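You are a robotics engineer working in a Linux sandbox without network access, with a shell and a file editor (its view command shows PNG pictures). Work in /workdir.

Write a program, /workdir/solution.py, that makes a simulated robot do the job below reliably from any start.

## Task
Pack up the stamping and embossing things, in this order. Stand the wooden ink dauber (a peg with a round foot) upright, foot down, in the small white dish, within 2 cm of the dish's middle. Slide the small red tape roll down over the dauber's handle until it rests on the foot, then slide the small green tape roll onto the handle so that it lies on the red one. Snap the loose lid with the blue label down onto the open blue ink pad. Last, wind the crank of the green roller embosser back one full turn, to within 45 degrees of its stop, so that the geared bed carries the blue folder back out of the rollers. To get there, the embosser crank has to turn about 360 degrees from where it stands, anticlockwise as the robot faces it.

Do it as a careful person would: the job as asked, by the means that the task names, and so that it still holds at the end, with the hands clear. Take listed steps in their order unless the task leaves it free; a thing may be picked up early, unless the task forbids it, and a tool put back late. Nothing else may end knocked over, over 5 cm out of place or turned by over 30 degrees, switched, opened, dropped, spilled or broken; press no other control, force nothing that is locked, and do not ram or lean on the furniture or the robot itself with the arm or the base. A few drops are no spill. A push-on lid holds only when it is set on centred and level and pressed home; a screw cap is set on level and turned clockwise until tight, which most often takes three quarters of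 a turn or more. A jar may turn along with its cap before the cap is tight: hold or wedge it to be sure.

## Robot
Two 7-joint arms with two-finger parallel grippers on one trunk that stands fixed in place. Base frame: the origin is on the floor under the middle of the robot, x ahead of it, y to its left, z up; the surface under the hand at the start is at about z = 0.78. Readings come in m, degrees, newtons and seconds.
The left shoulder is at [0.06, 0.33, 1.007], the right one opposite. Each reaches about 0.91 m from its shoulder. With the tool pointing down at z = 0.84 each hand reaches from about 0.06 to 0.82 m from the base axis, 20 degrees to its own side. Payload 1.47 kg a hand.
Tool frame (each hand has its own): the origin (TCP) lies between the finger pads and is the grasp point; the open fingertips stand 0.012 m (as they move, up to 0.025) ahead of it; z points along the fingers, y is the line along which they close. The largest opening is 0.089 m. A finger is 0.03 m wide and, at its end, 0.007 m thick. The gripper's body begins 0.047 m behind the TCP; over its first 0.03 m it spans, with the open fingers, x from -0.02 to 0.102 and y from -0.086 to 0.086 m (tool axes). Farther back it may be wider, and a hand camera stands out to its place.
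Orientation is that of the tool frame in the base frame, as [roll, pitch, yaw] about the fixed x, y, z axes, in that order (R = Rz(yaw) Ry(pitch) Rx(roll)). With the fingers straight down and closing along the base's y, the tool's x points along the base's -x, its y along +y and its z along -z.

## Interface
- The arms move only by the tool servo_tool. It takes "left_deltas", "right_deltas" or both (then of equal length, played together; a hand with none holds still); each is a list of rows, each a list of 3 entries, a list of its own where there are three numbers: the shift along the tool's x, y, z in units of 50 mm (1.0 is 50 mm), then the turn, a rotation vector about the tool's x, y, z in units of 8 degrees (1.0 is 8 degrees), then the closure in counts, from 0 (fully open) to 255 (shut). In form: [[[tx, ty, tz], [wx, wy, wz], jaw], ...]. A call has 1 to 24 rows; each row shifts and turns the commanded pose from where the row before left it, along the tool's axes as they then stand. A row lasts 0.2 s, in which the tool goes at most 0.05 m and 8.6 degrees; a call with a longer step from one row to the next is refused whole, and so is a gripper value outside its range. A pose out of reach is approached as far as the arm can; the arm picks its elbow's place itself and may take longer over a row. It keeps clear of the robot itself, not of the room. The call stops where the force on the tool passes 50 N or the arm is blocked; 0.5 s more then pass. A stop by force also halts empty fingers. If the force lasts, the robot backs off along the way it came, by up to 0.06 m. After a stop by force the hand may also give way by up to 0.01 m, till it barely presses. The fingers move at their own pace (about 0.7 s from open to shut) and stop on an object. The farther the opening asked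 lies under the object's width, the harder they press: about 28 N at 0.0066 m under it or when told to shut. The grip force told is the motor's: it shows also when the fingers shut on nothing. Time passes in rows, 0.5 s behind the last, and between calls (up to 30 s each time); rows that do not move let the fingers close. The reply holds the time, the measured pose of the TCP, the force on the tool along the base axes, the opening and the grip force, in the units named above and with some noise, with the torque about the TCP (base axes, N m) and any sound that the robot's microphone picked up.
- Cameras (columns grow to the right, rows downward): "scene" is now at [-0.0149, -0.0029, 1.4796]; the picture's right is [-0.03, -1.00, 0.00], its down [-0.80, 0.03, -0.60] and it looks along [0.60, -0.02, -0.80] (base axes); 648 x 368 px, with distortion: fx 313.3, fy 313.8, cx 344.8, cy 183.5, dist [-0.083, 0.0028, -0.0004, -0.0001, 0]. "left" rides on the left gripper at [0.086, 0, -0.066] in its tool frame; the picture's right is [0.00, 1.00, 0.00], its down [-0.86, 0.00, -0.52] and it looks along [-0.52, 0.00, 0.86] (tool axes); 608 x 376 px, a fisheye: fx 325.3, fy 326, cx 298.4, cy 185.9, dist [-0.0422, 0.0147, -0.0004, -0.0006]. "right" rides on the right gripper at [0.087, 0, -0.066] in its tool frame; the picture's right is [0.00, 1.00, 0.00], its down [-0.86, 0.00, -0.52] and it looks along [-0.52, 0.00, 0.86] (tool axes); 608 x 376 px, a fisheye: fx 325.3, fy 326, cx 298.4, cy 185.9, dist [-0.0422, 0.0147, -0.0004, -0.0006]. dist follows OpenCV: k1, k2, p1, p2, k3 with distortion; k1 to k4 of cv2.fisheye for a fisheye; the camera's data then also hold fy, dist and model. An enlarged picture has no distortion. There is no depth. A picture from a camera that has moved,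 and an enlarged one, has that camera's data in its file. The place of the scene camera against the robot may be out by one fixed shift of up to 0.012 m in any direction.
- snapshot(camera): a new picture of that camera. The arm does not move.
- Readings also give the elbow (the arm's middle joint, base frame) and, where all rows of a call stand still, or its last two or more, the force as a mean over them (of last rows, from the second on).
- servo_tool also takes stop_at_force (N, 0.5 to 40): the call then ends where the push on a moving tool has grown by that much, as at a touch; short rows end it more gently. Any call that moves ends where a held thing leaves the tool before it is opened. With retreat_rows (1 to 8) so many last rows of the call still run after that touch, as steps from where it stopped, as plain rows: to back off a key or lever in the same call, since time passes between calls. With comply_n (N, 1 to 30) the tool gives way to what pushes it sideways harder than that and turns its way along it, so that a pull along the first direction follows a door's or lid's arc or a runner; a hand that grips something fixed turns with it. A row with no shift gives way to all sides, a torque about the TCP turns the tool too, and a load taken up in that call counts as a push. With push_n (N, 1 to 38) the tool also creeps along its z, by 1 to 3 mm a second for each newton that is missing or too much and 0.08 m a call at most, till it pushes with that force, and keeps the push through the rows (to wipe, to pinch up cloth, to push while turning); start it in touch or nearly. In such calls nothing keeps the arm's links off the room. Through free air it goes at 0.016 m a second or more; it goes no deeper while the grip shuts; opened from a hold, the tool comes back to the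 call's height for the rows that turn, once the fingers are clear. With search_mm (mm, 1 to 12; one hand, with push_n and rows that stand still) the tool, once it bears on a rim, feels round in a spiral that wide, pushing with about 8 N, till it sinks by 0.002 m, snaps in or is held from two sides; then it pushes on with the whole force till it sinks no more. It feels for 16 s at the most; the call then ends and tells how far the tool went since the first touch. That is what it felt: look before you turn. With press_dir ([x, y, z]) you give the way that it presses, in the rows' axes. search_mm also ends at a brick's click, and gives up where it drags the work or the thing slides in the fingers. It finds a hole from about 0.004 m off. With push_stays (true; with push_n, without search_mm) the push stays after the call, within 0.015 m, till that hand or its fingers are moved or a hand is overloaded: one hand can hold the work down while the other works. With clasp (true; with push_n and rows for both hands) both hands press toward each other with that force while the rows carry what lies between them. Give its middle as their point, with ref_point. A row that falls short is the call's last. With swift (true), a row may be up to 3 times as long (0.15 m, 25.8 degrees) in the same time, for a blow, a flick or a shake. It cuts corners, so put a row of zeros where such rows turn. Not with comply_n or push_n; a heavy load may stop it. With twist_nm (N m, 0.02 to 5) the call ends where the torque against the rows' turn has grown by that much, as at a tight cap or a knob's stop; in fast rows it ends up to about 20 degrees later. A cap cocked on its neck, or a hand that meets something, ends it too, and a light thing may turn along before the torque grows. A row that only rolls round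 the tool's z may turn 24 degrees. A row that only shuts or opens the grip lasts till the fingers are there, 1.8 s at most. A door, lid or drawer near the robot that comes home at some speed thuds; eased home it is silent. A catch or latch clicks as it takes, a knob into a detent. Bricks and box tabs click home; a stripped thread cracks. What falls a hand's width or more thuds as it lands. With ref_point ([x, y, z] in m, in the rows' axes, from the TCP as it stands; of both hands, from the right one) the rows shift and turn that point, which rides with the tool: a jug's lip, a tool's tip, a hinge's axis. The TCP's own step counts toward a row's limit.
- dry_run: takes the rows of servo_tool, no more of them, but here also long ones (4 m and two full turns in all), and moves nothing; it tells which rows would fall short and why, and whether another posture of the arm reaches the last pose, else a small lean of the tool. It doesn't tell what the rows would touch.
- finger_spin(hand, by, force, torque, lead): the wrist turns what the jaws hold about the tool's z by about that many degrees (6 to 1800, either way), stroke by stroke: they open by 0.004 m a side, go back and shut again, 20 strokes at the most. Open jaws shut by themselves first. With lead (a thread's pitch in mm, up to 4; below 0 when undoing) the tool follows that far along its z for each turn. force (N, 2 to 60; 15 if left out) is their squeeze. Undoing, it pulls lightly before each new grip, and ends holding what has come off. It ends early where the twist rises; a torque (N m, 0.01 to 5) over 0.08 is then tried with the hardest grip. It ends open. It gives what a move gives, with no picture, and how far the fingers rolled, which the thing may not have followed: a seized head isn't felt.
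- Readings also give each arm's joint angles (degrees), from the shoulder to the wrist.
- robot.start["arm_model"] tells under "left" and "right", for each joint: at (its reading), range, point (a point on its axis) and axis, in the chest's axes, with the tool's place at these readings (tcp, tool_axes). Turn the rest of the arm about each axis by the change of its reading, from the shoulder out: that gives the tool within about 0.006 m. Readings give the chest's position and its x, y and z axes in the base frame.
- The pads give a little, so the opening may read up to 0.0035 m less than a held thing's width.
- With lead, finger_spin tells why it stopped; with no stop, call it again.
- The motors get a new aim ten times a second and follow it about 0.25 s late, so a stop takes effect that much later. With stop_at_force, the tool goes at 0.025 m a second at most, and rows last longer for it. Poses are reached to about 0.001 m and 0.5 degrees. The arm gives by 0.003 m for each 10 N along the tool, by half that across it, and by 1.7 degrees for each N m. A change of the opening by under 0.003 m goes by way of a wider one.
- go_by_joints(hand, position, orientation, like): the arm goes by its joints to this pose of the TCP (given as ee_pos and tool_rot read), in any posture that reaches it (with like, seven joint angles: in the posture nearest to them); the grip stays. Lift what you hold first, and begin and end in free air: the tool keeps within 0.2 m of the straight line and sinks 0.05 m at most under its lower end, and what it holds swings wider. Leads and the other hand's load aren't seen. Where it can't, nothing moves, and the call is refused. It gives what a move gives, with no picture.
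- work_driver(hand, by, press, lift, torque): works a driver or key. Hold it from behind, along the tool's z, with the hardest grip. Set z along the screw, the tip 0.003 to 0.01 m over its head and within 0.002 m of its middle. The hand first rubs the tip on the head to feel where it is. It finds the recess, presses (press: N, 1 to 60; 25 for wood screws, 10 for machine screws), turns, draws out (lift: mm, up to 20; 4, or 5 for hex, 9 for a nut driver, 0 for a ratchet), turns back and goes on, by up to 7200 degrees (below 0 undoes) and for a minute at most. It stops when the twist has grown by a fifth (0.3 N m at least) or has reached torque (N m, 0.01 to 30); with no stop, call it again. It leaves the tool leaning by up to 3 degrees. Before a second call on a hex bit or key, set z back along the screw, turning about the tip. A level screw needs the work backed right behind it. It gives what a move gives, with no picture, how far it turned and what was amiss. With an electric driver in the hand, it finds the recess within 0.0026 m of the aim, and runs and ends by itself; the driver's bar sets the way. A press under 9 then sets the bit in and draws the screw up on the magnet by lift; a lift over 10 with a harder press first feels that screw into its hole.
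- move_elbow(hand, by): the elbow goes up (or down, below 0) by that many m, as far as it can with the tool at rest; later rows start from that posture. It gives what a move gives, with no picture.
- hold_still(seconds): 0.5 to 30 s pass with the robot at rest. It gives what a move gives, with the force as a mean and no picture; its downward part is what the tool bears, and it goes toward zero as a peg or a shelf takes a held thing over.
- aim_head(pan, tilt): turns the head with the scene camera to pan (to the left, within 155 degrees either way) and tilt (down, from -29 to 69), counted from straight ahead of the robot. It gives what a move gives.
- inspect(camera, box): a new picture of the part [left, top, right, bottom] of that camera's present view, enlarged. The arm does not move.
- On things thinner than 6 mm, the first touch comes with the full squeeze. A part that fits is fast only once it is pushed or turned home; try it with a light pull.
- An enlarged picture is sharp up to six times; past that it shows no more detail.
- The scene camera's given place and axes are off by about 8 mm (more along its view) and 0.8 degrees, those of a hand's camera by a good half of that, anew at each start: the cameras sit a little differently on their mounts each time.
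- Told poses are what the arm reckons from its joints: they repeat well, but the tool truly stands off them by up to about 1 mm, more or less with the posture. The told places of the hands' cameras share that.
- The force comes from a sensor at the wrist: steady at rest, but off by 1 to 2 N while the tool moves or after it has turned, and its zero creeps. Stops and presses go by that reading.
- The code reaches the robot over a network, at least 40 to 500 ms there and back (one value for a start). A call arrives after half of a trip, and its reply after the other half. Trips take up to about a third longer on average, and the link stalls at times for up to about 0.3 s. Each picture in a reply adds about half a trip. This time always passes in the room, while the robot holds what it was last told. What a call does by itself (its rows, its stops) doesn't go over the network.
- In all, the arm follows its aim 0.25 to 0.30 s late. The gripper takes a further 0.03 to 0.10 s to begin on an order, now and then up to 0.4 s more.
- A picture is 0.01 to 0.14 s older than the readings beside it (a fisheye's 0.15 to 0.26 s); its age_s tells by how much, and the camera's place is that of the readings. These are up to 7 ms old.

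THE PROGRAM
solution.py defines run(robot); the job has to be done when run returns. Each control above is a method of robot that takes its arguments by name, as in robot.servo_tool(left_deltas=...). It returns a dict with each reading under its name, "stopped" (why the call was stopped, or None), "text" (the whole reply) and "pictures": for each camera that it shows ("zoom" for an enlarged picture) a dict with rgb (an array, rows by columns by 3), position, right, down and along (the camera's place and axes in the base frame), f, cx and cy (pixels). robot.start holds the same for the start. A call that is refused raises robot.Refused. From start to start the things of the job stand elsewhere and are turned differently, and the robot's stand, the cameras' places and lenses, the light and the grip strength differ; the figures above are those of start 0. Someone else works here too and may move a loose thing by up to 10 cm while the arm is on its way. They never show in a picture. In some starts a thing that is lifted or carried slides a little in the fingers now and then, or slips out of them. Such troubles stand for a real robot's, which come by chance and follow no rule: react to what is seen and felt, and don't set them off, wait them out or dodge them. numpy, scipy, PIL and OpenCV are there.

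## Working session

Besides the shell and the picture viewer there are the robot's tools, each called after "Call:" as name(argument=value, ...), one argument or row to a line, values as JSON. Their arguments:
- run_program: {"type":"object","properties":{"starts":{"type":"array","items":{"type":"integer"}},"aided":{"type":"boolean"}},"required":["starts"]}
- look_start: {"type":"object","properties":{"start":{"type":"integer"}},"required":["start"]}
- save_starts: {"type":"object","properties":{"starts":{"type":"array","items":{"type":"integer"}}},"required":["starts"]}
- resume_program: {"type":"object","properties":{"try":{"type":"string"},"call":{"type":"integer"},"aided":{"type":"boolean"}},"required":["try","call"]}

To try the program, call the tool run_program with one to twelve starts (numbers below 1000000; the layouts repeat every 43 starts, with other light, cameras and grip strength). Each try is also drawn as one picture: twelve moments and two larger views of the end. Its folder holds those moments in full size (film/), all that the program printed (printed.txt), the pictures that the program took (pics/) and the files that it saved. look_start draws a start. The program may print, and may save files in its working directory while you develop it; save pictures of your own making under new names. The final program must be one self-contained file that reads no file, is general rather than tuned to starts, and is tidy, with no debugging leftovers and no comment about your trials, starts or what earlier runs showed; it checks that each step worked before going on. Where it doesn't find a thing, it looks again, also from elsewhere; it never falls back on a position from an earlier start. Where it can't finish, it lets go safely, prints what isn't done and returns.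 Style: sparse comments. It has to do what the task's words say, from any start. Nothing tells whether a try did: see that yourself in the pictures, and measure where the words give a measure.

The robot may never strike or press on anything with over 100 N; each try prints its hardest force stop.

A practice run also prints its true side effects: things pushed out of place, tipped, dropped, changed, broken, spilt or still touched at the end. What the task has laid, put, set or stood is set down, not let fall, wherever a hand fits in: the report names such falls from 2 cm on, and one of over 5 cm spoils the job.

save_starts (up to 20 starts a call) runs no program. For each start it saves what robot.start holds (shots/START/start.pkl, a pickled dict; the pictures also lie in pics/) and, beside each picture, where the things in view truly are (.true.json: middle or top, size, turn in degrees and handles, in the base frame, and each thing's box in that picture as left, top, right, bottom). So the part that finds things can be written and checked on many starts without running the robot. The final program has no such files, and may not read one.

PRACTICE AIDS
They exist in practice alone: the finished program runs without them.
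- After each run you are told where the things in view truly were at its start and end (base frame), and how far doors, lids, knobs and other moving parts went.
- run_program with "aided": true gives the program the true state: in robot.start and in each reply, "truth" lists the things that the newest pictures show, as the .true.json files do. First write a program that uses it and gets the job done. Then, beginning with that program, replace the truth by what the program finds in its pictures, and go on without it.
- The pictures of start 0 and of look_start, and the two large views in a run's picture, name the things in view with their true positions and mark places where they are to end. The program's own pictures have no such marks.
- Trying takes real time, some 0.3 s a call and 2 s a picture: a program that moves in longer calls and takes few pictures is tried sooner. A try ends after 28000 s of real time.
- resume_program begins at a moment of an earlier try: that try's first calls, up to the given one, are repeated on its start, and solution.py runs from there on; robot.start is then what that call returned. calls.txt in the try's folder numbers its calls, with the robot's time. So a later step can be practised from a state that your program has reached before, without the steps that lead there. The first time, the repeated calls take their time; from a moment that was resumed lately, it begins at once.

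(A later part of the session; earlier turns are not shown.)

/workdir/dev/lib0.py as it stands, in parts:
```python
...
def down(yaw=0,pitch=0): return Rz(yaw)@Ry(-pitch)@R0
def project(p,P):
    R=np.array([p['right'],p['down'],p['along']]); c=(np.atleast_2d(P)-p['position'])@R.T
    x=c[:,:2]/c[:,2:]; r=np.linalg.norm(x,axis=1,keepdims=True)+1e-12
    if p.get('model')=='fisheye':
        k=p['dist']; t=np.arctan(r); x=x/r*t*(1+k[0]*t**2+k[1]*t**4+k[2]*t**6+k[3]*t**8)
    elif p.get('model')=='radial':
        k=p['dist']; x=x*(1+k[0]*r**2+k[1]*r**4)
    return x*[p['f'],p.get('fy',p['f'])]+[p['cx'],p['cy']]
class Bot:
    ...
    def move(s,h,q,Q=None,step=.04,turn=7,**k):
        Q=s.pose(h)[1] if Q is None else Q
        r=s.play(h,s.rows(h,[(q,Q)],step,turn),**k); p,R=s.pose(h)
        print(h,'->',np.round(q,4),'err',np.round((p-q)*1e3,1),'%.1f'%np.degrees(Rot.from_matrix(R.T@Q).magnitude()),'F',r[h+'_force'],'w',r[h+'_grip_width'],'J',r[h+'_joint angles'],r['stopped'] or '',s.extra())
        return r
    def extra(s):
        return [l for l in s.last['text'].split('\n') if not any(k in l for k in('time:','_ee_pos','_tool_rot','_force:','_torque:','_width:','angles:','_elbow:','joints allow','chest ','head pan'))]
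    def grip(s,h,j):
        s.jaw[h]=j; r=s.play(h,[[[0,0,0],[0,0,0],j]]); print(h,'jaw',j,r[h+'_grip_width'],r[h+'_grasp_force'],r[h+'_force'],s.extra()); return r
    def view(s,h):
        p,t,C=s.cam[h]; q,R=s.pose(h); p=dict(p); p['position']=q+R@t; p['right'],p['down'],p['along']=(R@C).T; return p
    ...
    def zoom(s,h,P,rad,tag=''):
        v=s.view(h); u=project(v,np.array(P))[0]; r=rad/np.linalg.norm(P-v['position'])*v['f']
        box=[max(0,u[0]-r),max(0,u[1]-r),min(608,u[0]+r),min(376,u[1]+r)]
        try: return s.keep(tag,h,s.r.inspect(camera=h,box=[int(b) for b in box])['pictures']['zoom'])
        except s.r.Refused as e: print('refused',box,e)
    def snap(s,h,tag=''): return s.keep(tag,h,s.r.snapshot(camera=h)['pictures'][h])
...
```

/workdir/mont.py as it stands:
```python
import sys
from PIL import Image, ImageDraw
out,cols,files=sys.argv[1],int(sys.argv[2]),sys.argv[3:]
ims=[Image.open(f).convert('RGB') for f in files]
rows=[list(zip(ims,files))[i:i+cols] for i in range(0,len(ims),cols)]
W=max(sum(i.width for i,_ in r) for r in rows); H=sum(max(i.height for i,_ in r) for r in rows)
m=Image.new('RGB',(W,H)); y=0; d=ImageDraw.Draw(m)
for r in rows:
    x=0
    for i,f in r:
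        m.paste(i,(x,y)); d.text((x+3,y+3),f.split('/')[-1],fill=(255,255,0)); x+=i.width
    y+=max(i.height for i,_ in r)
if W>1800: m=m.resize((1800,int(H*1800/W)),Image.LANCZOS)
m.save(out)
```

View /workdir/pics/m.png

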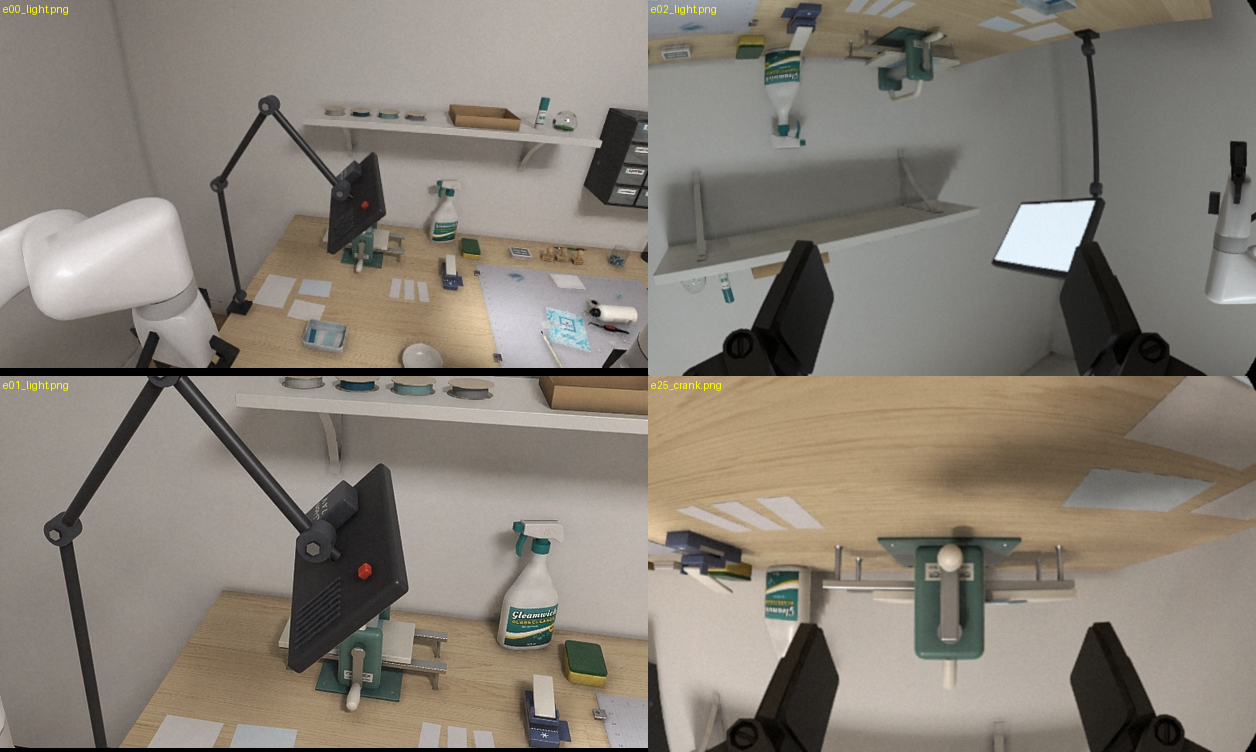

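```bash
cd /workdir; cat > dev/tools.py <<'E'
import sys,pickle,numpy as np,cv2
sys.path.insert(0,'/workdir/dev')
from lib0 import *
np.set_printoptions(precision=4,suppress=True,linewidth=150)
def ray(p,u):
    K=np.array([[p['f'],0,p['cx']],[0,p.get('fy',p['f']),p['cy']],[0,0,1.]]); u=np.array(u,float).reshape(-1,1,2)
    if p.get('model')=='fisheye': x=cv2.fisheye.undistortPoints(u,K,np.array(p['dist']))
    else: x=cv2.undistortPoints(u,K,np.array(p.get('dist',np.zeros(5))))
    d=np.c_[x[:,0],np.ones(len(x))]@np.array([p['right'],p['down'],p['along']]); return d/np.linalg.norm(d,axis=1,keepdims=True)
def tri(obs):
    A=np.zeros((3,3));b=np.zeros(3)
    for p,u in obs:
        d=ray(p,u)[0];M=np.eye(3)-np.outer(d,d);A+=M;b+=M@p['position']
    X=np.linalg.solve(A,b); return X,[np.round(project(p,X)[0]-u,1) for p,u in obs]
def fk(m,q,chest=np.array([0,0,1.007])):
    T=np.eye(4);pts=[]
    for i in range(7):
        pts.append((T@np.r_[m['point'][i],1])[:3]+chest)
        R=Rot.from_rotvec(np.array(m['axis'][i])/np.linalg.norm(m['axis'][i])*np.radians(q[i]-m['at'][i])).as_matrix();A=np.eye(4);A[:3,:3]=R;A[:3,3]=m['point'][i]-R@m['point'][i];T=T@A
    pts.append((T@np.r_[m['tcp'],1])[:3]+chest); return np.array(pts),T[:3,:3]@np.array(m['tool_axes']).T
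E
python3 - <<'E'
import sys; sys.path.insert(0,'/workdir/dev')
from tools import *
L=pickle.load(open('/workdir/runs/006_start0/log.pkl','rb'))
z,h=L[1]['pic'],L[2]['pic']
for a,b in [((293,294),(456,199)),((408,214),(375,200)),((383,89),(344,264))]:
    print(tri([(z,a),(h,b)]))
print('elbow',tri([(z,(62,153)),(h,(448,188))]),'base',tri([(L[0]['pic'],(240,305)),(h,(438,36))]))
st=pickle.load(open('/workdir/shots/0/start.pkl','rb'));m=st['arm_model']['left']
for q in [[137.6, -57.9, -81.7, 125.2, -58.7, 77.8, -98.7],[137.8, -60.6, -80.8, 125.5, -60.6, 80.4, -119.4]]:
    print(fk(m,q)[0])
for hh in('left','right'):
    p,R=fk(st['arm_model'][hh],np.zeros(7));print(p,R)
    for e in L[3::5]: print(fk(st['arm_model'][hh],e['read'][hh+'_joint angles'])[0][-1]-e['read'][hh+'_ee_pos'])
E
python3 mont.py pics/m.png 3 pics/e07* pics/e09* pics/e15* pics/e19* pics/e22* pics/e28*
```

```text
(array([0.4704, 0.15  , 1.162 ]), [array([-0.5,  0.7]), array([-0.3,  0.3])])
(array([0.5883, 0.0656, 1.1737]), [array([-9.9, 13.4]), array([-7.2,  8.3])])
(array([0.6696, 0.0959, 1.2978]), [array([ 0.6, -0.7]), array([ 0.4, -0.4])])
elbow (array([0.6284, 0.4786, 1.2003]), [array([-0.8,  1.1]), array([-0.4,  0.4])]) base (array([0.6347, 0.4921, 0.7786]), [array([-0.2,  0.4]), array([-0.3,  0.2])])
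[[0.06   0.33   1.007 ]
 [0.06   0.33   1.007 ]
 [0.2433 0.4973 1.1627]
 [0.2753 0.4562 1.1692]
 [0.3896 0.1258 1.1376]
 [0.3896 0.1258 1.1376]
 [0.4001 0.05   1.041 ]
 [0.3996 0.0491 0.8912]]
[[0.06   0.33   1.007 ]
 [0.06   0.33   1.007 ]
 [0.2491 0.5014 1.1508]
 [0.2808 0.4602 1.1582]
 [0.3891 0.127  1.1366]
 [0.3891 0.127  1.1366]
 [0.3978 0.0519 1.0392]
 [0.3972 0.0526 0.8894]]
[[ 0.06    0.33    1.007 ]
 [ 0.06    0.33    1.007 ]
 [ 0.06    0.3301  1.3   ]
 [ 0.1125  0.33    1.3   ]
 [ 0.035   0.33    1.6424]
 [ 0.035   0.33    1.6424]
 [-0.041   0.3299  1.7394]
 [-0.041   0.3299  1.8892]] [[-1.      0.     -0.0001]
 [-0.     -1.     -0.0001]
 [-0.0001 -0.0001  1.    ]]
[-0.0003 -0.     -0.0008]
[-0.0001 -0.0001 -0.0001]
[-0.0001 -0.0002 -0.0001]
[0.0002 0.0001 0.0001]
[ 0.001   0.     -0.0005]
[ 0.0003 -0.0001 -0.    ]
[[ 0.06   -0.33    1.007 ]
 [ 0.06   -0.33    1.007 ]
 [ 0.06   -0.33    1.3   ]
 [ 0.1124 -0.33    1.3   ]
 [ 0.035  -0.33    1.6426]
 [ 0.035  -0.33    1.6426]
 [-0.041  -0.3301  1.7396]
 [-0.0411 -0.3301  1.8894]] [[-1.     -0.0001 -0.    ]
 [ 0.0001 -1.     -0.    ]
 [-0.     -0.      1.    ]]
[0.0003 0.0004 0.0006]
[-0.0002  0.0003  0.0002]
[ 0.0001 -0.      0.0003]
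[0.0002 0.0001 0.0002]
[ 0.0005 -0.0002 -0.0006]
[-0.0001  0.     -0.    ]
```

View /workdir/pics/m.png

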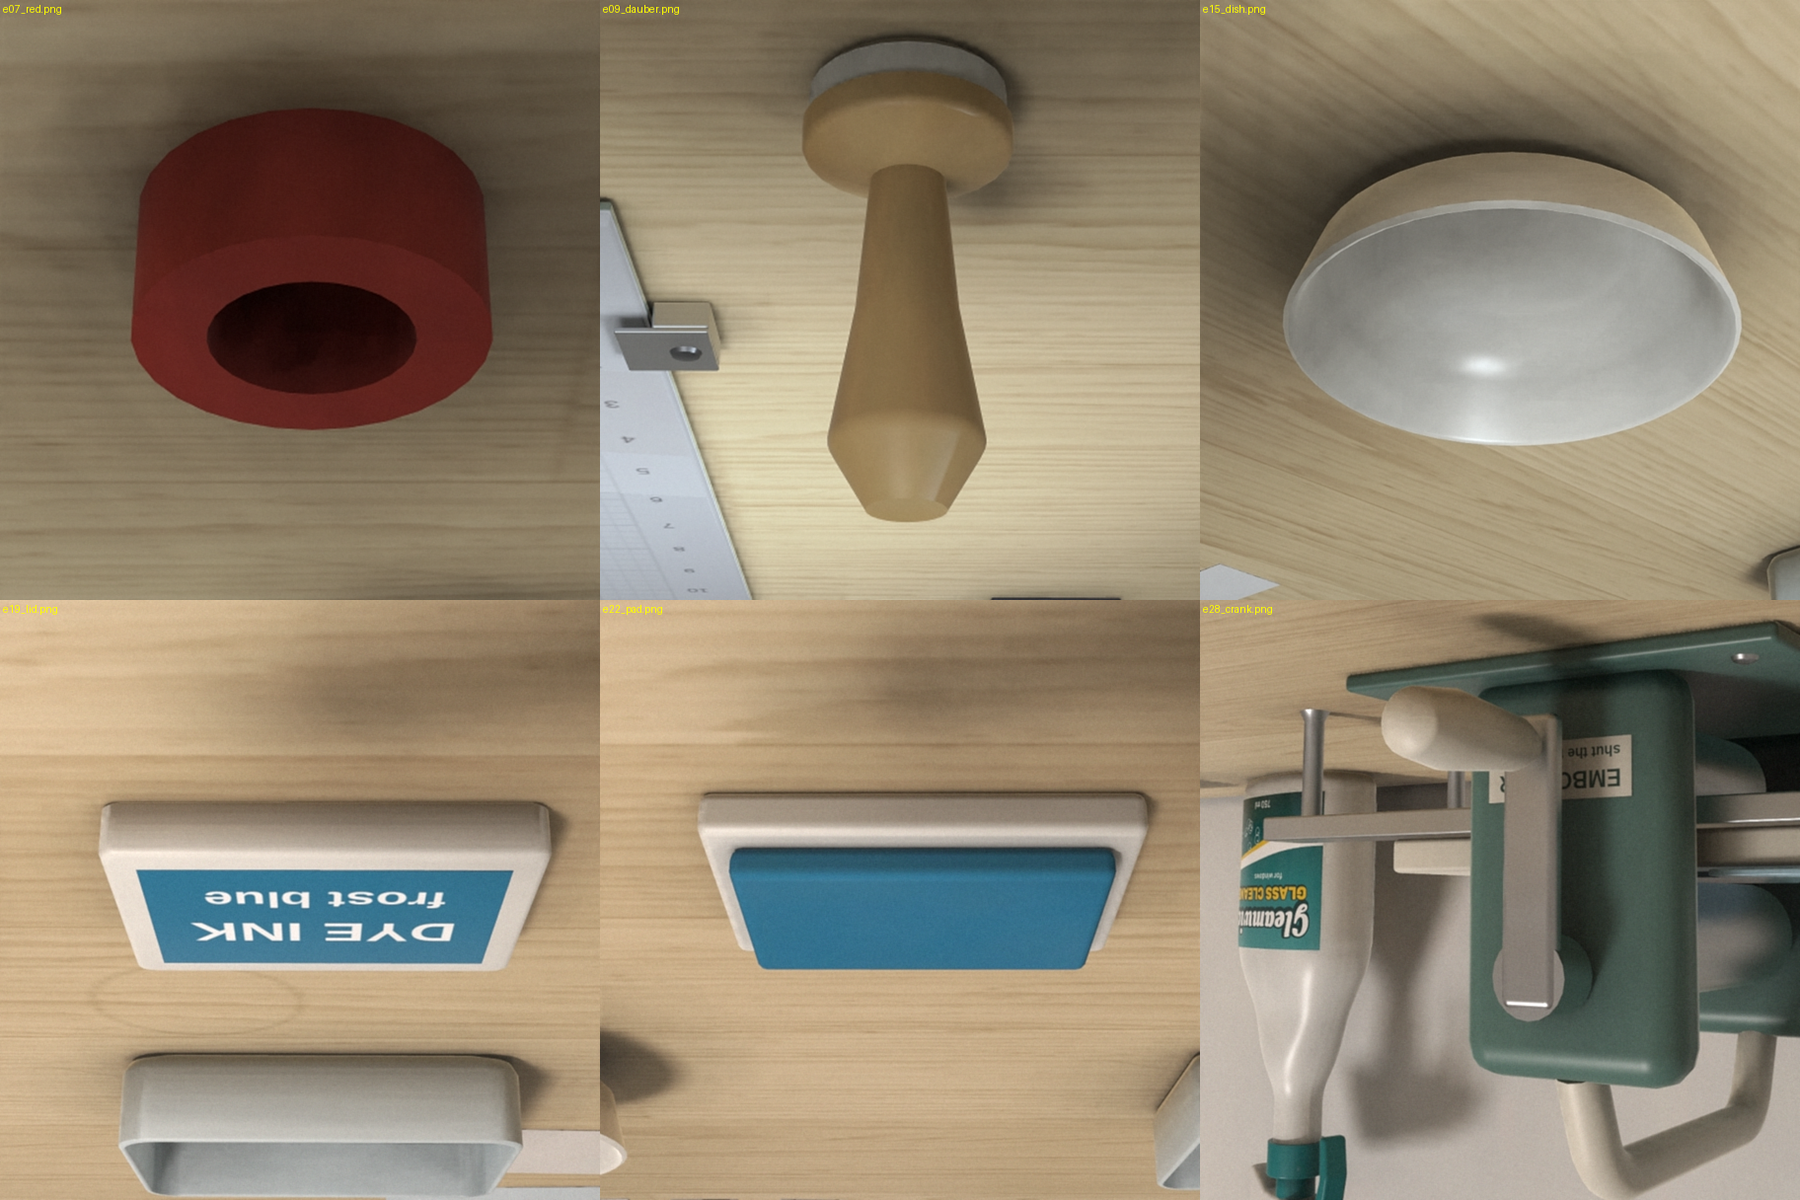

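```bash
cd /workdir; cat > dev/vision0.py <<'E'
import numpy as np, cv2
from scipy.ndimage import map_coordinates, gaussian_filter1d
from scipy.optimize import least_squares
from scipy.spatial.transform import Rotation
class View:
    def __init__(self, pic, mount=None):
        self.pic = pic
        self.told_at = np.array(pic["position"], float)
        self.told_axes = np.array([pic["right"], pic["down"], pic["along"]], float).T
        self.f = np.array([pic["f"], pic.get("fy", pic["f"])]); self.c = np.array([pic["cx"], pic["cy"]])
        self.set_mount(np.zeros(6) if mount is None else mount)
        self.log=np.log(cv2.GaussianBlur(pic['rgb'].astype(np.float32),(0,0),1.0)+8)
    def set_mount(self, m):
        self.at = self.told_at + self.told_axes @ m[:3]
        self.axes = self.told_axes @ Rotation.from_rotvec(m[3:]).as_matrix()
    def project(self, P):
        c=(np.asarray(P)-self.at)@self.axes
        return c[...,:2]/c[...,2:]*self.f+self.c
def lathe(profile,n=48):
    a=np.arange(n)*2*np.pi/n
    return np.vstack([np.c_[r*np.cos(a),r*np.sin(a),np.full(n,z)] for r,z in profile])
def slab(w,d,z0,z1):
    return np.array([[x*w/2,y*d/2,z] for x in(-1,1) for y in(-1,1) for z in(z0,z1)])
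def outline(view,parts,gap=8):
    pts=np.vstack(parts); uv=view.project(pts).astype(np.float32); k=0; hulls=[]
    for p in parts:
        hulls.append(cv2.convexHull(uv[k:k+len(p)],returnPoints=False)[:,0]+k); k+=len(p)
    out=[]
    for h in hulls:
        a,b=h,np.roll(h,-1); d=uv[b]-uv[a]; L=np.linalg.norm(d,axis=1); cum=np.r_[0,np.cumsum(L)]
        s=np.arange(gap/2,cum[-1],gap); e=np.searchsorted(cum,s)-1; t=(s-cum[e])/L[e]
        n=np.c_[d[e,1],-d[e,0]]/L[e,None]; u=uv[a[e]]+t[:,None]*d[e]
        if np.sum(n*(u-u.mean(0)))<0: n=-n
        keep=np.ones(len(s),bool)
        for o in hulls:
            if o is not h: keep&=np.array([cv2.pointPolygonTest(uv[o],tuple(map(float,x)),False)<0 for x in u+2*n])
        out.append(np.c_[a[e],b[e],t,u,n][keep])
    return np.vstack(out)
def edges(img,S,reach,sign=1):
    t=np.arange(-reach-3,reach+3.1,.5); u,n=S[:,3:5],S[:,5:7]; tan=n[:,::-1]*[1,-1]
    prof=0
    for s in(-2,0,2):
        q=(u+s*tan)[:,None]+t[None,:,None]*n[:,None]
        prof=prof+map_coordinates(img,[q[...,1],q[...,0]],order=1,mode='nearest')/3
    g=-gaussian_filter1d(prof,2,axis=1,order=1)*2
    g=np.abs(g) if sign==0 else g*sign
    k=np.argmax(g[:,6:-6],1)+6; i=np.arange(len(k)); a,b,c=g[i,k-1],g[i,k],g[i,k+1]
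    off=t[k]+.25*np.clip((a-c)/(a-2*b+c-1e-9),-2,2)
    return u+off[:,None]*n,b
def fit(views,x0,model,prior,reaches=(40,20,8,4,3),mount=True):
    x=np.array(x0,float)
    for reach in reaches:
        obs=[]
        for vi,v in enumerate(views):
            if mount: v.set_mount(x[:6])
            for gi,(parts,col,sign,*f) in enumerate(model(x,vi)):
                S=outline(v,parts); e,s=edges(col(v),S,reach,sign); ok=s>.35*np.median(s)
                if f: P=np.vstack(parts); ok&=f[0](v,P[S[:,0].astype(int)])
                obs.append((vi,gi,S[ok],e[ok]))
        def res(x,split=False):
            r=[]
            if mount:
                for v in views: v.set_mount(x[:6])
            M=[model(x,vi) for vi in range(len(views))]
            for vi,gi,S,e in obs:
                P=np.vstack(M[vi][gi][0]); P=P[S[:,0].astype(int)]*(1-S[:,2:3])+P[S[:,1].astype(int)]*S[:,2:3]
                r.append(np.sum((views[vi].project(P)-e)*S[:,5:7],1))
            return r if split else np.r_[np.concatenate(r),prior(x)]
        x=least_squares(res,x,loss='cauchy',f_scale=max(.7,reach/6),x_scale=1e-3,max_nfev=30).x
    r=res(x,True); print('median res',[round(float(np.median(np.abs(q))),2) for q in r])
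    return x,obs
def draw(views,x,model,name):
    ims=[]
    for vi,v in enumerate(views):
        im=v.pic['rgb'].copy()
        for g in model(x,vi):
            for u in outline(v,g[0])[:,3:5]: cv2.circle(im,tuple(np.round(u*8).astype(int)),8,(0,255,0),-1,cv2.LINE_AA,3)
        ims.append(im)
    while len(ims)%3: ims.append(0*ims[0])
    im=np.vstack([np.hstack(ims[i:i+3]) for i in range(0,len(ims),3)]); cv2.imwrite(name,cv2.resize(im,None,fx=.75,fy=.75,interpolation=cv2.INTER_AREA)[...,::-1])
E
cat > dev/m1.py <<'E'
import sys; sys.path.insert(0,'/workdir/dev')
from tools import *
from vision0 import *
L=pickle.load(open('/workdir/runs/006_start0/log.pkl','rb'))
V=lambda tag,m=None:[View(e['pic'],m) for e in L if e['tag']==tag]
red=lambda v:v.log[...,0]-v.log[...,1]
lum=lambda v:v.log.mean(2)
warm=lambda v:v.log[...,0]-v.log[...,2]
vs=V('red')
def ring(x,vi):
    c=x[6:9]; return [([lathe([(x[9],0),(x[9],x[11])])+c],red,1),([lathe([(x[10],x[11])])+c],lum,0)]
x,_=fit(vs,[0]*6+[.37,-.12,.78,.0235,.0135,.02],ring,lambda x:np.r_[x[:3]/.005,x[3:6]/.008]*.3,(60,30,10,4,3))
print(x*1e3); mount=x[:6]
draw(vs,x,ring,'/workdir/pics/m.png')
vs=V('dauber',mount)
def dau(x,vi):
    c=np.r_[x[:2],.78]
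    return [([lathe([(x[2],x[3]),(x[2],x[4])])+c,lathe([(x[5],x[4]),(x[6],x[7])])+c,lathe([(x[6],x[7]),(x[8],x[9]),(x[10],x[11])])+c],warm,1)]
x0=np.array([.5,-.23,.017,.006,.014,.006,.007,.04,.0105,.06,.005,.072])
x,_=fit(vs,x0,dau,lambda x:(x-x0)/.003,(25,10,6,4,3),False); print(x*1e3)
draw(vs,x,dau,'/workdir/pics/m2.png')
vs=V('dish',mount)
def dish(x,vi): return [([lathe([(x[3],0)])+x[:3]],warm,-1)]
x0=np.array([.54,-.08,.809,.05])
x,_=fit(vs,x0,dish,lambda x:(x-x0)/.003,(25,10,6,4,3),False); print(x*1e3)
blue=lambda v:v.log[...,2]-v.log[...,0]
vs=V('lid')+V('pad')
def bx(x,vi):
    if vi<5: return [([slab(x[9],x[10],0,0)+x[6:9]],blue,1)]
    return [([slab(x[14],x[15],0,-x[16])+x[11:14]],blue,1)]
x0=np.array([0]*6+[.42,.18,.79,.044,.064,.42,.05,.794,.046,.066,.004])
x,_=fit(vs,x0,bx,lambda x:(x-x0)/.01*.3,(40,20,10,6,4,3)); print(x*1e3)
vs=V('crank',x[:6]); pickle.dump((mount,x[:6]),open('/workdir/dev/mount0.pkl','wb'))
E
time python3 dev/m1.py
```

```text
median res [2.51, 2.51, 0.32, 0.16, 0.21, 0.2, 2.48, 1.96, 2.37, 2.29, 0.25, 0.14]
[   0.0694    1.6905    2.4511    3.2363   -6.8619   -4.266   370.0665 -120.7289  777.1926   23.9054   13.8694   19.904 ]
median res [0.21, 2.75, 0.96, 2.49, 1.9]
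[ 499.3489 -230.6148   16.7333    6.9413   11.3757    5.2768    7.8447   38.7597   11.6212   60.4431    5.9315   70.4292]
median res [0.26, 2.24]
[537.682  -79.7367 807.7512  49.4109]
median res [0.51, 0.34, 0.28, 0.28, 0.51, 2.61, 0.13, 0.15, 0.13]
[ -4.1088   0.8124  -7.6964 -10.3318  -1.1706   1.8832 421.0927 179.7695 791.7316  46.2689  67.3523 421.8888  49.5941 794.9316  47.0855  69.0295
   5.6953]
real	0m5.823s
user	0m6.383s
sys	0m0.411s
```

View /workdir/pics/m2.png

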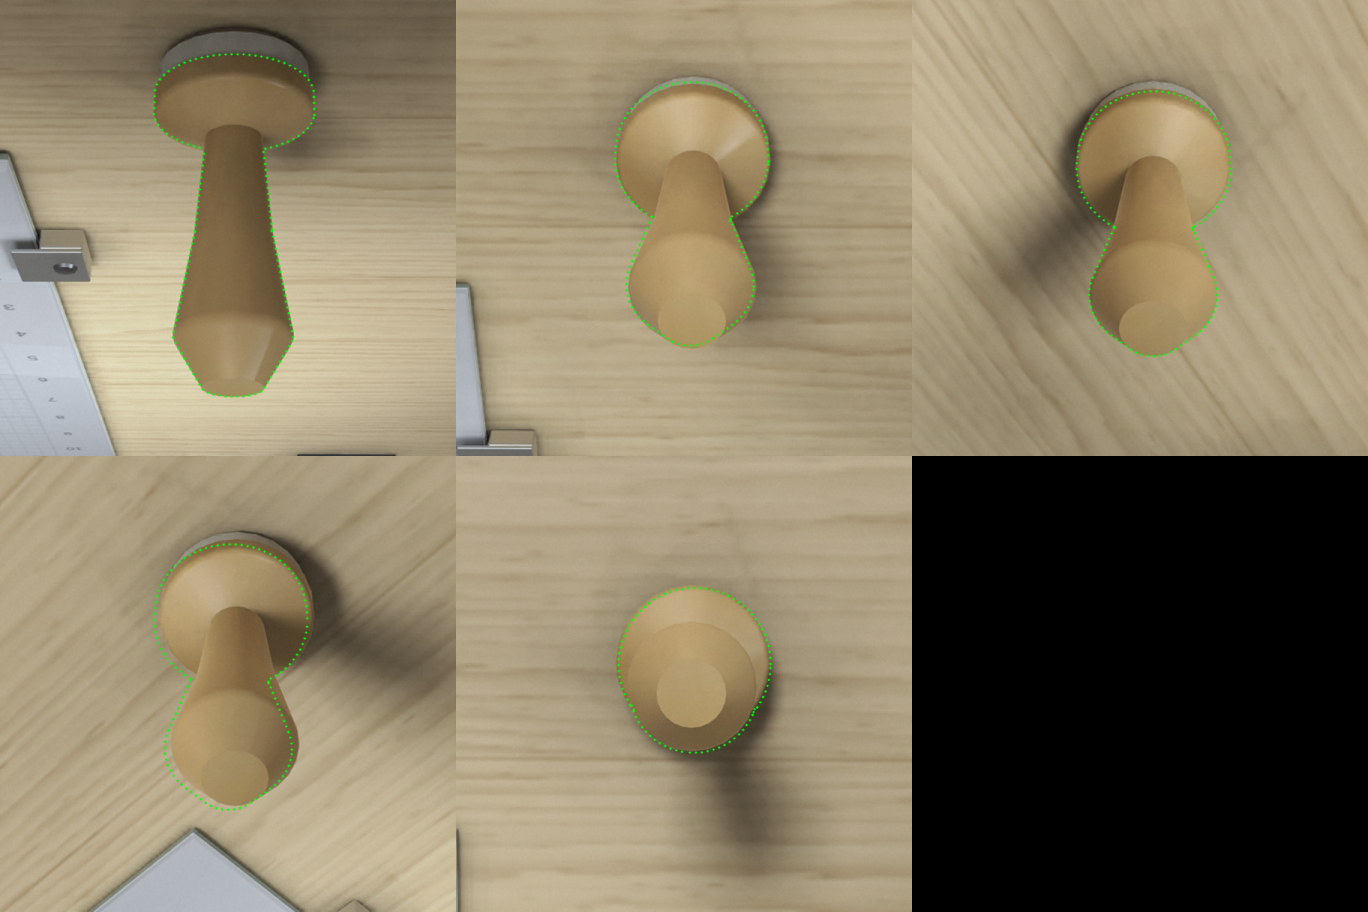

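```bash
cd /workdir; cat > dev/m2.py <<'E'
import sys; sys.path.insert(0,'/workdir/dev')
from tools import *
from vision0 import *
L=pickle.load(open('/workdir/runs/006_start0/log.pkl','rb'))
mr,ml=pickle.load(open('/workdir/dev/mount0.pkl','rb'))
V=lambda tag,m=None:[View(e['pic'],m) for e in L if e['tag']==tag]
red=lambda v:v.log[...,0]-v.log[...,1]
lum=lambda v:v.log.mean(2)
warm=lambda v:v.log[...,0]-v.log[...,2]
blue=lambda v:-warm(v)
def go(vs,c0,s0,mk,reach,name=None,w=.003):
    n=len(s0); x0=np.r_[s0,np.tile(c0,len(vs))]
    model=lambda x,vi:mk(x[:n],x[n+3*vi:n+3*vi+3])
    x,_=fit(vs,x0,model,lambda x:(x-x0)/w*.3,reach,False); print('shape',x[:n]*1e3); print((x[n:].reshape(-1,3)-c0).T*1e3)
    if name: draw(vs,x,model,name)
go(V('red',mr),[.37,-.12,.78],[.0135,.02],lambda s,c:[([lathe([(.0235,0),(.0235,s[1])])+c],red,1),([lathe([(s[0],s[1])])+c],lum,0)],(30,10,4,3))
go(V('dauber',mr),[.5,-.23,.78],[.017,.007,.012,.006,.008,.039,.0115,.061,.006],lambda s,c:[([lathe([(s[0],s[1]),(s[0],s[2])])+c,lathe([(s[3],.016),(s[4],s[5])])+c,lathe([(s[4],s[5]),(s[6],s[7]),(s[8],.072)])+c],warm,1)],(15,8,4,3))
go(V('dish',mr),[.54,-.08,.809],[],lambda s,c:[([lathe([(.05,0)])+c],warm,-1)],(25,10,4,3))
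go(V('lid',ml),[.42,.18,.79],[.046,.067,.056,.01],lambda s,c:[([slab(s[0],s[1],0,0)+c],blue,1),([slab(s[2],.076,-.001,-s[3])+c],lum,0)],(20,8,4,3),'/workdir/pics/m2.png')
go(V('pad',ml),[.42,.05,.794],[.047,.069,.005,.056,.005],lambda s,c:[([slab(s[0],s[1],0,-s[2])+c],blue,1),([slab(s[3],.076,-s[4],-.014)+c],lum,0)],(20,8,4,3),'/workdir/pics/m.png')
E
time python3 dev/m2.py; python3 mont.py pics/m3.png 3 pics/e16* pics/e23* pics/e26* 
```

```text
median res [0.33, 0.16, 0.32, 0.16, 0.26, 0.16, 0.34, 0.24, 0.26, 0.38, 0.26, 0.13]
shape [13.6321 19.6341]
[[-1.9207 -0.8584 -1.2565 -1.962  -3.2875 -2.8991]
 [-0.0812 -2.3287  0.5803 -1.6935  0.2078 -0.7141]
 [ 1.0972  0.4485  0.4781  0.775  -0.6501  2.3218]]
median res [0.21, 0.36, 0.46, 0.32, 0.3]
shape [16.689   8.4732 12.8721  5.5572  7.844  40.2552 11.6278 62.0714  6.0023]
[[-0.5179 -0.3844 -1.15   -0.7238 -1.2458]
 [-0.6139 -0.2221 -1.4824  1.2194 -1.007 ]
 [-1.6336 -1.1697 -0.463  -1.1382 -0.9782]]
median res [0.2, 0.18]
shape []
[[-0.9047  0.2493]
 [ 0.2874  1.3408]
 [-3.5674 -2.6617]]
median res [0.19, 0.26, 0.43, 0.44, 0.27, 0.16, 0.18, 0.57, 0.2, 0.61]
shape [43.9441 63.9322 55.7689 10.4251]
[[-4.2339 -1.9246 -2.8906 -9.3435 -9.5669]
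 [-0.7922  4.5344 -3.7785 -0.3669  2.1708]
 [10.2125 10.7577 10.2822  5.9581  6.6478]]
median res [0.46, 1.57, 0.38, 0.36, 0.14, 0.16, 0.11, 0.22]
shape [44.858  65.6318  5.3809 54.7131  6.0927]
[[-3.3312 -8.2448 -3.5157 -3.4675]
 [ 4.9206 -1.5259 -0.5214  1.1852]
 [ 4.3159  4.9244  9.1076  9.2126]]
real	0m5.182s
user	0m6.772s
sys	0m0.237s
```

View /workdir/pics/m3.png

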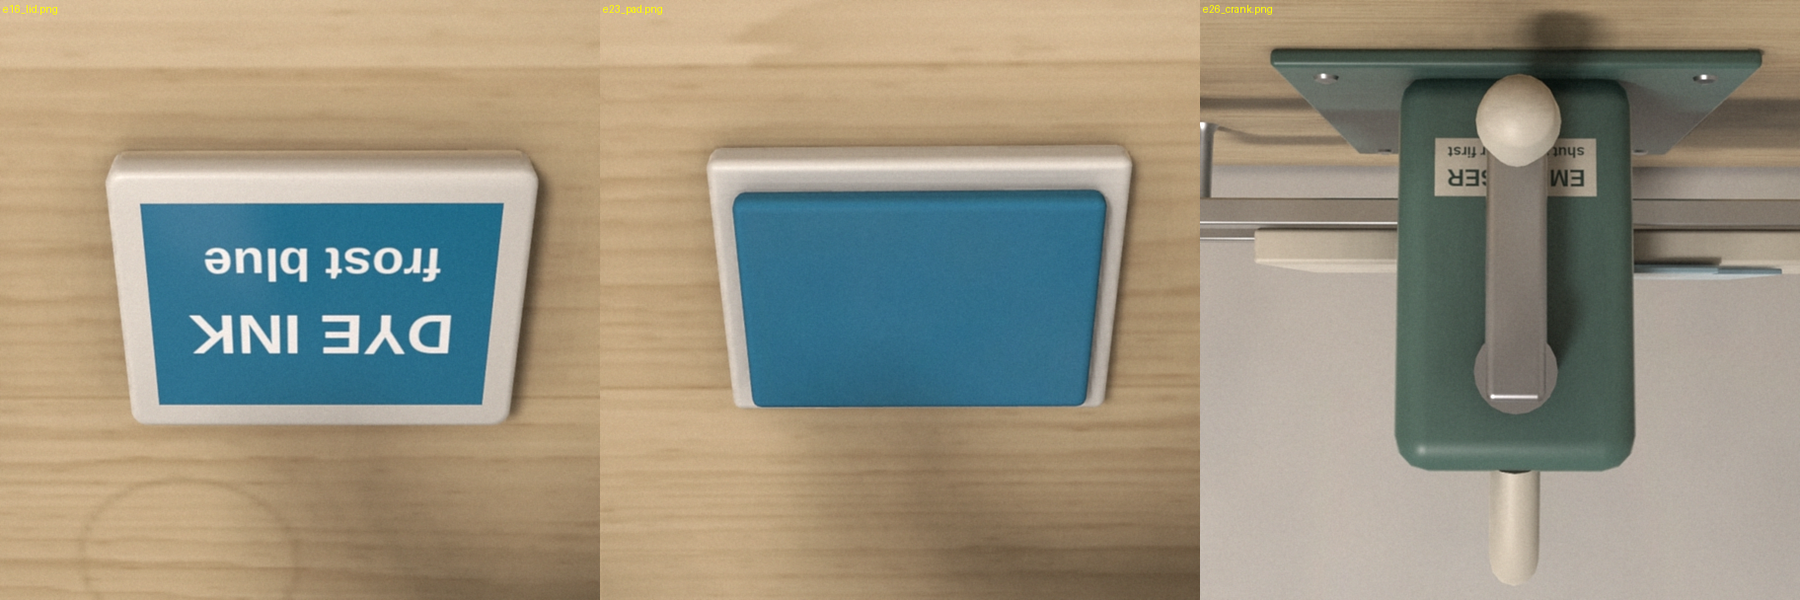

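```bash
cd /workdir; cat >> dev/lib0.py <<'E'
from scipy.optimize import least_squares
def fk0(m,q,chest=np.array([0,0,1.007])):
    T=np.eye(4)
    for i in range(7):
        R=Rot.from_rotvec(np.array(m['axis'][i])/np.linalg.norm(m['axis'][i])*np.radians(q[i]-m['at'][i])).as_matrix();A=np.eye(4);A[:3,:3]=R;A[:3,3]=m['point'][i]-R@m['point'][i];T=T@A
    return (T@np.r_[m['tcp'],1])[:3]+chest,T[:3,:3]@np.array(m['tool_axes']).T
def ik0(m,p,R,q0=(30,0,0,120,0,70,-90)):
    lo,hi=np.array(m['range']).T
    def res(q):
        a,A=fk0(m,q); return np.r_[(a-p)*1e3,Rot.from_matrix(R.T@A).as_rotvec()*300,q[2]*.01,q[4]*.01]
    r=least_squares(res,q0,bounds=(lo+4,hi-4)); return r.x,np.linalg.norm(r.fun[:6])
def posture(b,h,p,R):
    q,e=ik0(b.model[h],np.array(p),R); print('ik',np.round(q),e)
    b.last=b.r.go_by_joints(hand=h,position=list(map(float,p)),orientation=list(map(float,Rot.from_matrix(R).as_euler('xyz',degrees=True))),like=list(map(float,q)))
    print('joints',b.last[h+'_joint angles'],b.last[h+'_ee_pos'],b.extra())
def truth(b,*names):
    for t in b.last.get('truth',[]):
        if t['name'] in names: print('   ',t['name'],t.get('centre'),t.get('yaw'),t.get('tilt'),t.get('now',''))
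E
cat > dev/e3.py <<'E'
def run(robot):
    b=Bot(robot); b.model=robot.start['arm_model']
    b.move('left',[.25,.30,1.08]); b.move('right',[.25,-.28,1.08])
    h='right'; R=down(-45)
    posture(b,h,[.40,-.20,.92],R)
    for j in(0,60,110,160,200,255):
        b.move(h,[.44,-.19,.82]); b.grip(h,j); b.move(h,[.44,-.19,.78],step=.002,stop_at_force=3)
        print('TIP',j,b.last[h+'_grip_width'],b.last[h+'_ee_pos'][2]-.78)
    b.move(h,[.44,-.19,.90]); b.grip(h,100)
    b.move(h,[.5,-.23,.90],R); b.snap(h,'pre')
    b.move(h,[.5,-.23,.846],R,step=.015); b.grip(h,255); b.snap(h,'held'); truth(b,'ink dauber')
    b.move(h,[.5,-.23,.89],R,step=.015); b.move(h,[.54,-.08,.89],R,step=.03); b.snap(h,'over'); truth(b,'ink dauber')
    b.move(h,[.54,-.08,.856],R,step=.015); b.move(h,[.54,-.08,.84],R,step=.002,stop_at_force=3); b.snap(h,'set');truth(b,'ink dauber')
    b.grip(h,130); b.move(h,[.54,-.08,.91],R,step=.015); b.snap(h,'up');truth(b,'ink dauber')
    for x,y in((.37,-.12),(.37,-.28)):
        b.grip(h,40); b.move(h,[x,y,.91],R); b.move(h,[x,y,.807],R,step=.03); b.grip(h,255)
        b.move(h,[x,y,.90],R,step=.03); b.move(h,[.54,-.08,.90],R); b.snap(h,'ring over'); truth(b,'ink dauber','washi tape roll')
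        b.zoom(h,np.array([.54,-.08,.865]),.05,'ring over z')
        b.move(h,[.54,-.08,.885],R,step=.01); b.move(h,[.54,-.08,.81],R,step=.004,stop_at_force=4); b.snap(h,'ring on'); truth(b,'ink dauber','washi tape roll')
        b.grip(h,85); b.move(h,[.54,-.08,.91],R,step=.02); b.snap(h,'ring left'); truth(b,'ink dauber','washi tape roll')
    b.move(h,[.3,-.3,.95],R)
    h='left'; R=down(90)
    posture(b,h,[.30,.22,.90],R); b.move(h,[.42,.18,.86],R); b.grip(h,30); b.snap(h,'lid')
    b.move(h,[.42,.18,.78],R,step=.004,stop_at_force=3); z=b.last[h+'_ee_pos'][2]
    b.move(h,[.42,.18,.8045],R); b.grip(h,255); b.snap(h,'lid held')
    b.move(h,[.42,.18,.84],R,step=.02); b.move(h,[.42,.05,.84],R);b.snap(h,'lid over'); truth(b,'ink pad','ink pad lid')
    b.move(h,[.42,.05,.822],R,step=.01)
    for f in(4,10,15):
        b.move(h,[.42,.05,.80],R,step=.001,stop_at_force=f); b.snap(h,'lid on'); truth(b,'ink pad','ink pad lid')
    b.grip(h,30); b.move(h,[.42,.05,.85],R,step=.02);b.snap(h,'lid left'); truth(b,'ink pad','ink pad lid')
    b.grip(h,255)
    b.move(h,[.42,.05,.83],R,step=.01)
    for f in(5,10,15):
        b.move(h,[.42,.05,.81],R,step=.001,stop_at_force=f)
    b.move(h,[.42,.05,.85],R,step=.02); b.grip(h,0); b.move(h,[.42,.02,.85],R,step=.02); b.zoom(h,np.array([.42,.05,.79]),.05,'done'); truth(b,'ink pad','ink pad lid')
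E
cat dev/lib0.py dev/e3.py > solution.py
```

```text
(no output)
```

Call:
run_program(
  starts=[0],
  aided=true,
)

```text
start 0: the program ran to its end; ended at 134 s after 96 calls; force stops 0; side effects: none; picture: runs/007_start0/film.png
truly, at the start (base frame, m): ink dauber middle [0.5, -0.23, 0.816], turned -90.0 degrees; bead dish top [0.54, -0.08, 0.784], turned -90.0 degrees; washi tape roll middle [0.37, -0.12, 0.79], turned -90.0 degrees; washi tape roll middle [0.37, -0.28, 0.79], turned -90.0 degrees; ink pad middle [0.42, 0.05, 0.787], turned -90.0 degrees; embosser crank middle [0.883, 0.13, 0.835], turned to 360.2 degrees (shut 0.0, open 1080.0); filming light switch middle [0.5, 0.081, 1.257], slid to -0.0 (shut 0.0, open 0.01); ink pad lid middle [0.42, 0.18, 0.785], turned -90.0 degrees; sorting dish middle [0.54, -0.08, 0.794], turned -90.0 degrees; scrap tray middle [0.575, 0.18, 0.792], turned -90.0 degrees; card offcut middle [0.575, 0.144, 0.784], turned -95.0 degrees; card offcut middle [0.575, 0.168, 0.784], turned -91.0 degrees; card offcut middle [0.575, 0.192, 0.784], turned -87.0 degrees; card offcut middle [0.575, 0.216, 0.784], turned -83.0 degrees
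truly, at the end (base frame, m): ink dauber middle [0.541, -0.081, 0.82], turned -90.0 degrees; bead dish top [0.54, -0.08, 0.784], turned -90.0 degrees; washi tape roll middle [0.541, -0.081, 0.808], turned -90.0 degrees; washi tape roll middle [0.54, -0.079, 0.828], turned -90.0 degrees; ink pad middle [0.422, 0.049, 0.787], turned -90.0 degrees; embosser crank middle [0.883, 0.13, 0.835], turned to 360.2 degrees (shut 0.0, open 1080.0); ink pad lid middle [0.422, 0.049, 0.793], turned -90.0 degrees; sorting dish middle [0.54, -0.08, 0.794], turned -90.0 degrees; card offcut middle [0.575, 0.144, 0.784], turned -95.0 degrees; card offcut middle [0.575, 0.168, 0.784], turned -91.0 degrees; scrap tray middle [0.575, 0.18, 0.792], turned -90.0 degrees; card offcut middle [0.575, 0.192, 0.784], turned -87.0 degrees; card offcut middle [0.575, 0.216, 0.784], turned -83.0 degrees; card panel middle [0.66, 0.26, 0.78], turned -93.0 degrees; wax pick middle [0.637, -0.437, 0.79], turned 99.0 degrees; card strip middle [0.815, 0.0, 0.78], turned -94.0 degrees
truly, parts that move: embosser crank turns from 0 (shut) to 1080 (open) degrees: 360.2 at the start, 360.2 to 360.2 on the way, 360.2 at the end; filming light switch slides from 0 (shut) to 10 (open) mm: -0 at the start, -0 to -0 on the way, -0 at the end; ribbon bow turns from -9 (shut) to 60 (open) degrees: -4.5 at the start, -4.5 to -4.5 on the way, -4.5 at the end; ribbon bow turns from -9 (shut) to 60 (open) degrees: -4.5 at the start, -4.5 to -4.5 on the way, -4.5 at the end; ribbon bow turns from -4 (shut) to 60 (open) degrees: 0 at the start, 0 to 0 on the way, 0 at the end; card front turns from 0 (shut) to 172 (open) degrees: -0 at the start, -0 to -0 on the way, -0 at the end
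ng as the tool got"]
    ink pad [0.421, 0.05, 0.787] -90.0 0 
    ink pad lid [0.421, 0.05, 0.793] -90.0 0 
left jaw 30 0.078 0.1 [0.0, 0.0, -0.3] ['left_mean force: [0.2, -0.1, -0.12]', 'right_mean force: [-0.25, 0.1, -0.11]']
left -> [0.42 0.05 0.85] err [-1.   0.  -0.6] 0.3 F [-0.3, 0.1, -0.1] w 0.078 J [30.5, 7.1, 7.6, 129.4, -1.7, 43.7, -50.8]  []
    ink pad [0.421, 0.05, 0.787] -90.0 0 
    ink pad lid [0.421, 0.05, 0.793] -90.0 0 
left jaw 255 0.0 19.7 [-0.1, 0.0, -0.1] ['left_mean force: [-0.06, 0.08, -0.08]', 'right_mean force: [-0.05, 0.14, 0.1]']
left -> [0.42 0.05 0.83] err [-0.1 -0.4  0.3] 0.3 F [-0.2, 0.2, -0.4] w 0.0 J [30.4, 9.3, 7.5, 130.5, -2.0, 40.1, -50.7]  []
left -> [0.42 0.05 0.81] err [ 0.9 -1.2 12.5] 0.3 F [0.1, -0.2, 0.9] w 0.0 J [30.4, 10.4, 7.5, 130.6, -2.3, 38.8, -50.5] stopped in row 12 (left hand): the force on the tool changed by as much as was asked; the commanded pose now lies on the row's line, as far along as the tool got ["stopped in row 12 (left hand): the force on the tool changed by as much as was asked; the commanded pose now lies on the row's line, as far along as the tool got"]
left -> [0.42 0.05 0.81] err [ 1.4 -0.3 12.6] 0.2 F [-0.3, 0.8, 0.6] w 0.0 J [30.2, 10.5, 7.6, 130.4, -1.9, 39.1, -50.9] stopped in row 7 (left hand): the force on the tool changed by as much as was asked; the commanded pose now lies on the row's line, as far along as the tool got ["stopped in row 7 (left hand): the force on the tool changed by as much as was asked; the commanded pose now lies on the row's line, as far along as the tool got"]
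left -> [0.42 0.05 0.81] err [ 0.6 -1.1 12.5] 0.1 F [0.5, -0.1, 1.4] w 0.0 J [30.3, 10.5, 7.7, 130.5, -2.3, 39.1, -50.3] stopped in row 9 (left hand): the force on the tool changed by as much as was asked; the commanded pose now lies on the row's line, as far along as the tool got ["stopped in row 9 (left hand): the force on the tool changed by as much as was asked; the commanded pose now lies on the row's line, as far along as the tool got"]
left -> [0.42 0.05 0.85] err [ 0.2  0.7 -0.4] 0.2 F [0.4, -0.7, 0.0] w 0.0 J [29.9, 7.0, 8.0, 129.7, -1.5, 43.2, -51.1]  []
left jaw 0 0.0888 0.0 [0.3, -0.3, -0.2] ['left_mean force: [0.2, -0.51, 0.03]', 'right_mean force: [-0.12, -0.12, 0.15]']
left -> [0.42 0.02 0.85] err [ 0.9 -0.3 -0.8] 0.2 F [-0.1, -0.5, -0.2] w 0.0888 J [31.7, 10.4, 9.2, 125.2, -2.5, 44.4, -47.3]  []
    ink pad [0.422, 0.049, 0.787] -90.0 0 
    ink pad lid [0.422, 0.049, 0.793] -90.0 0
```

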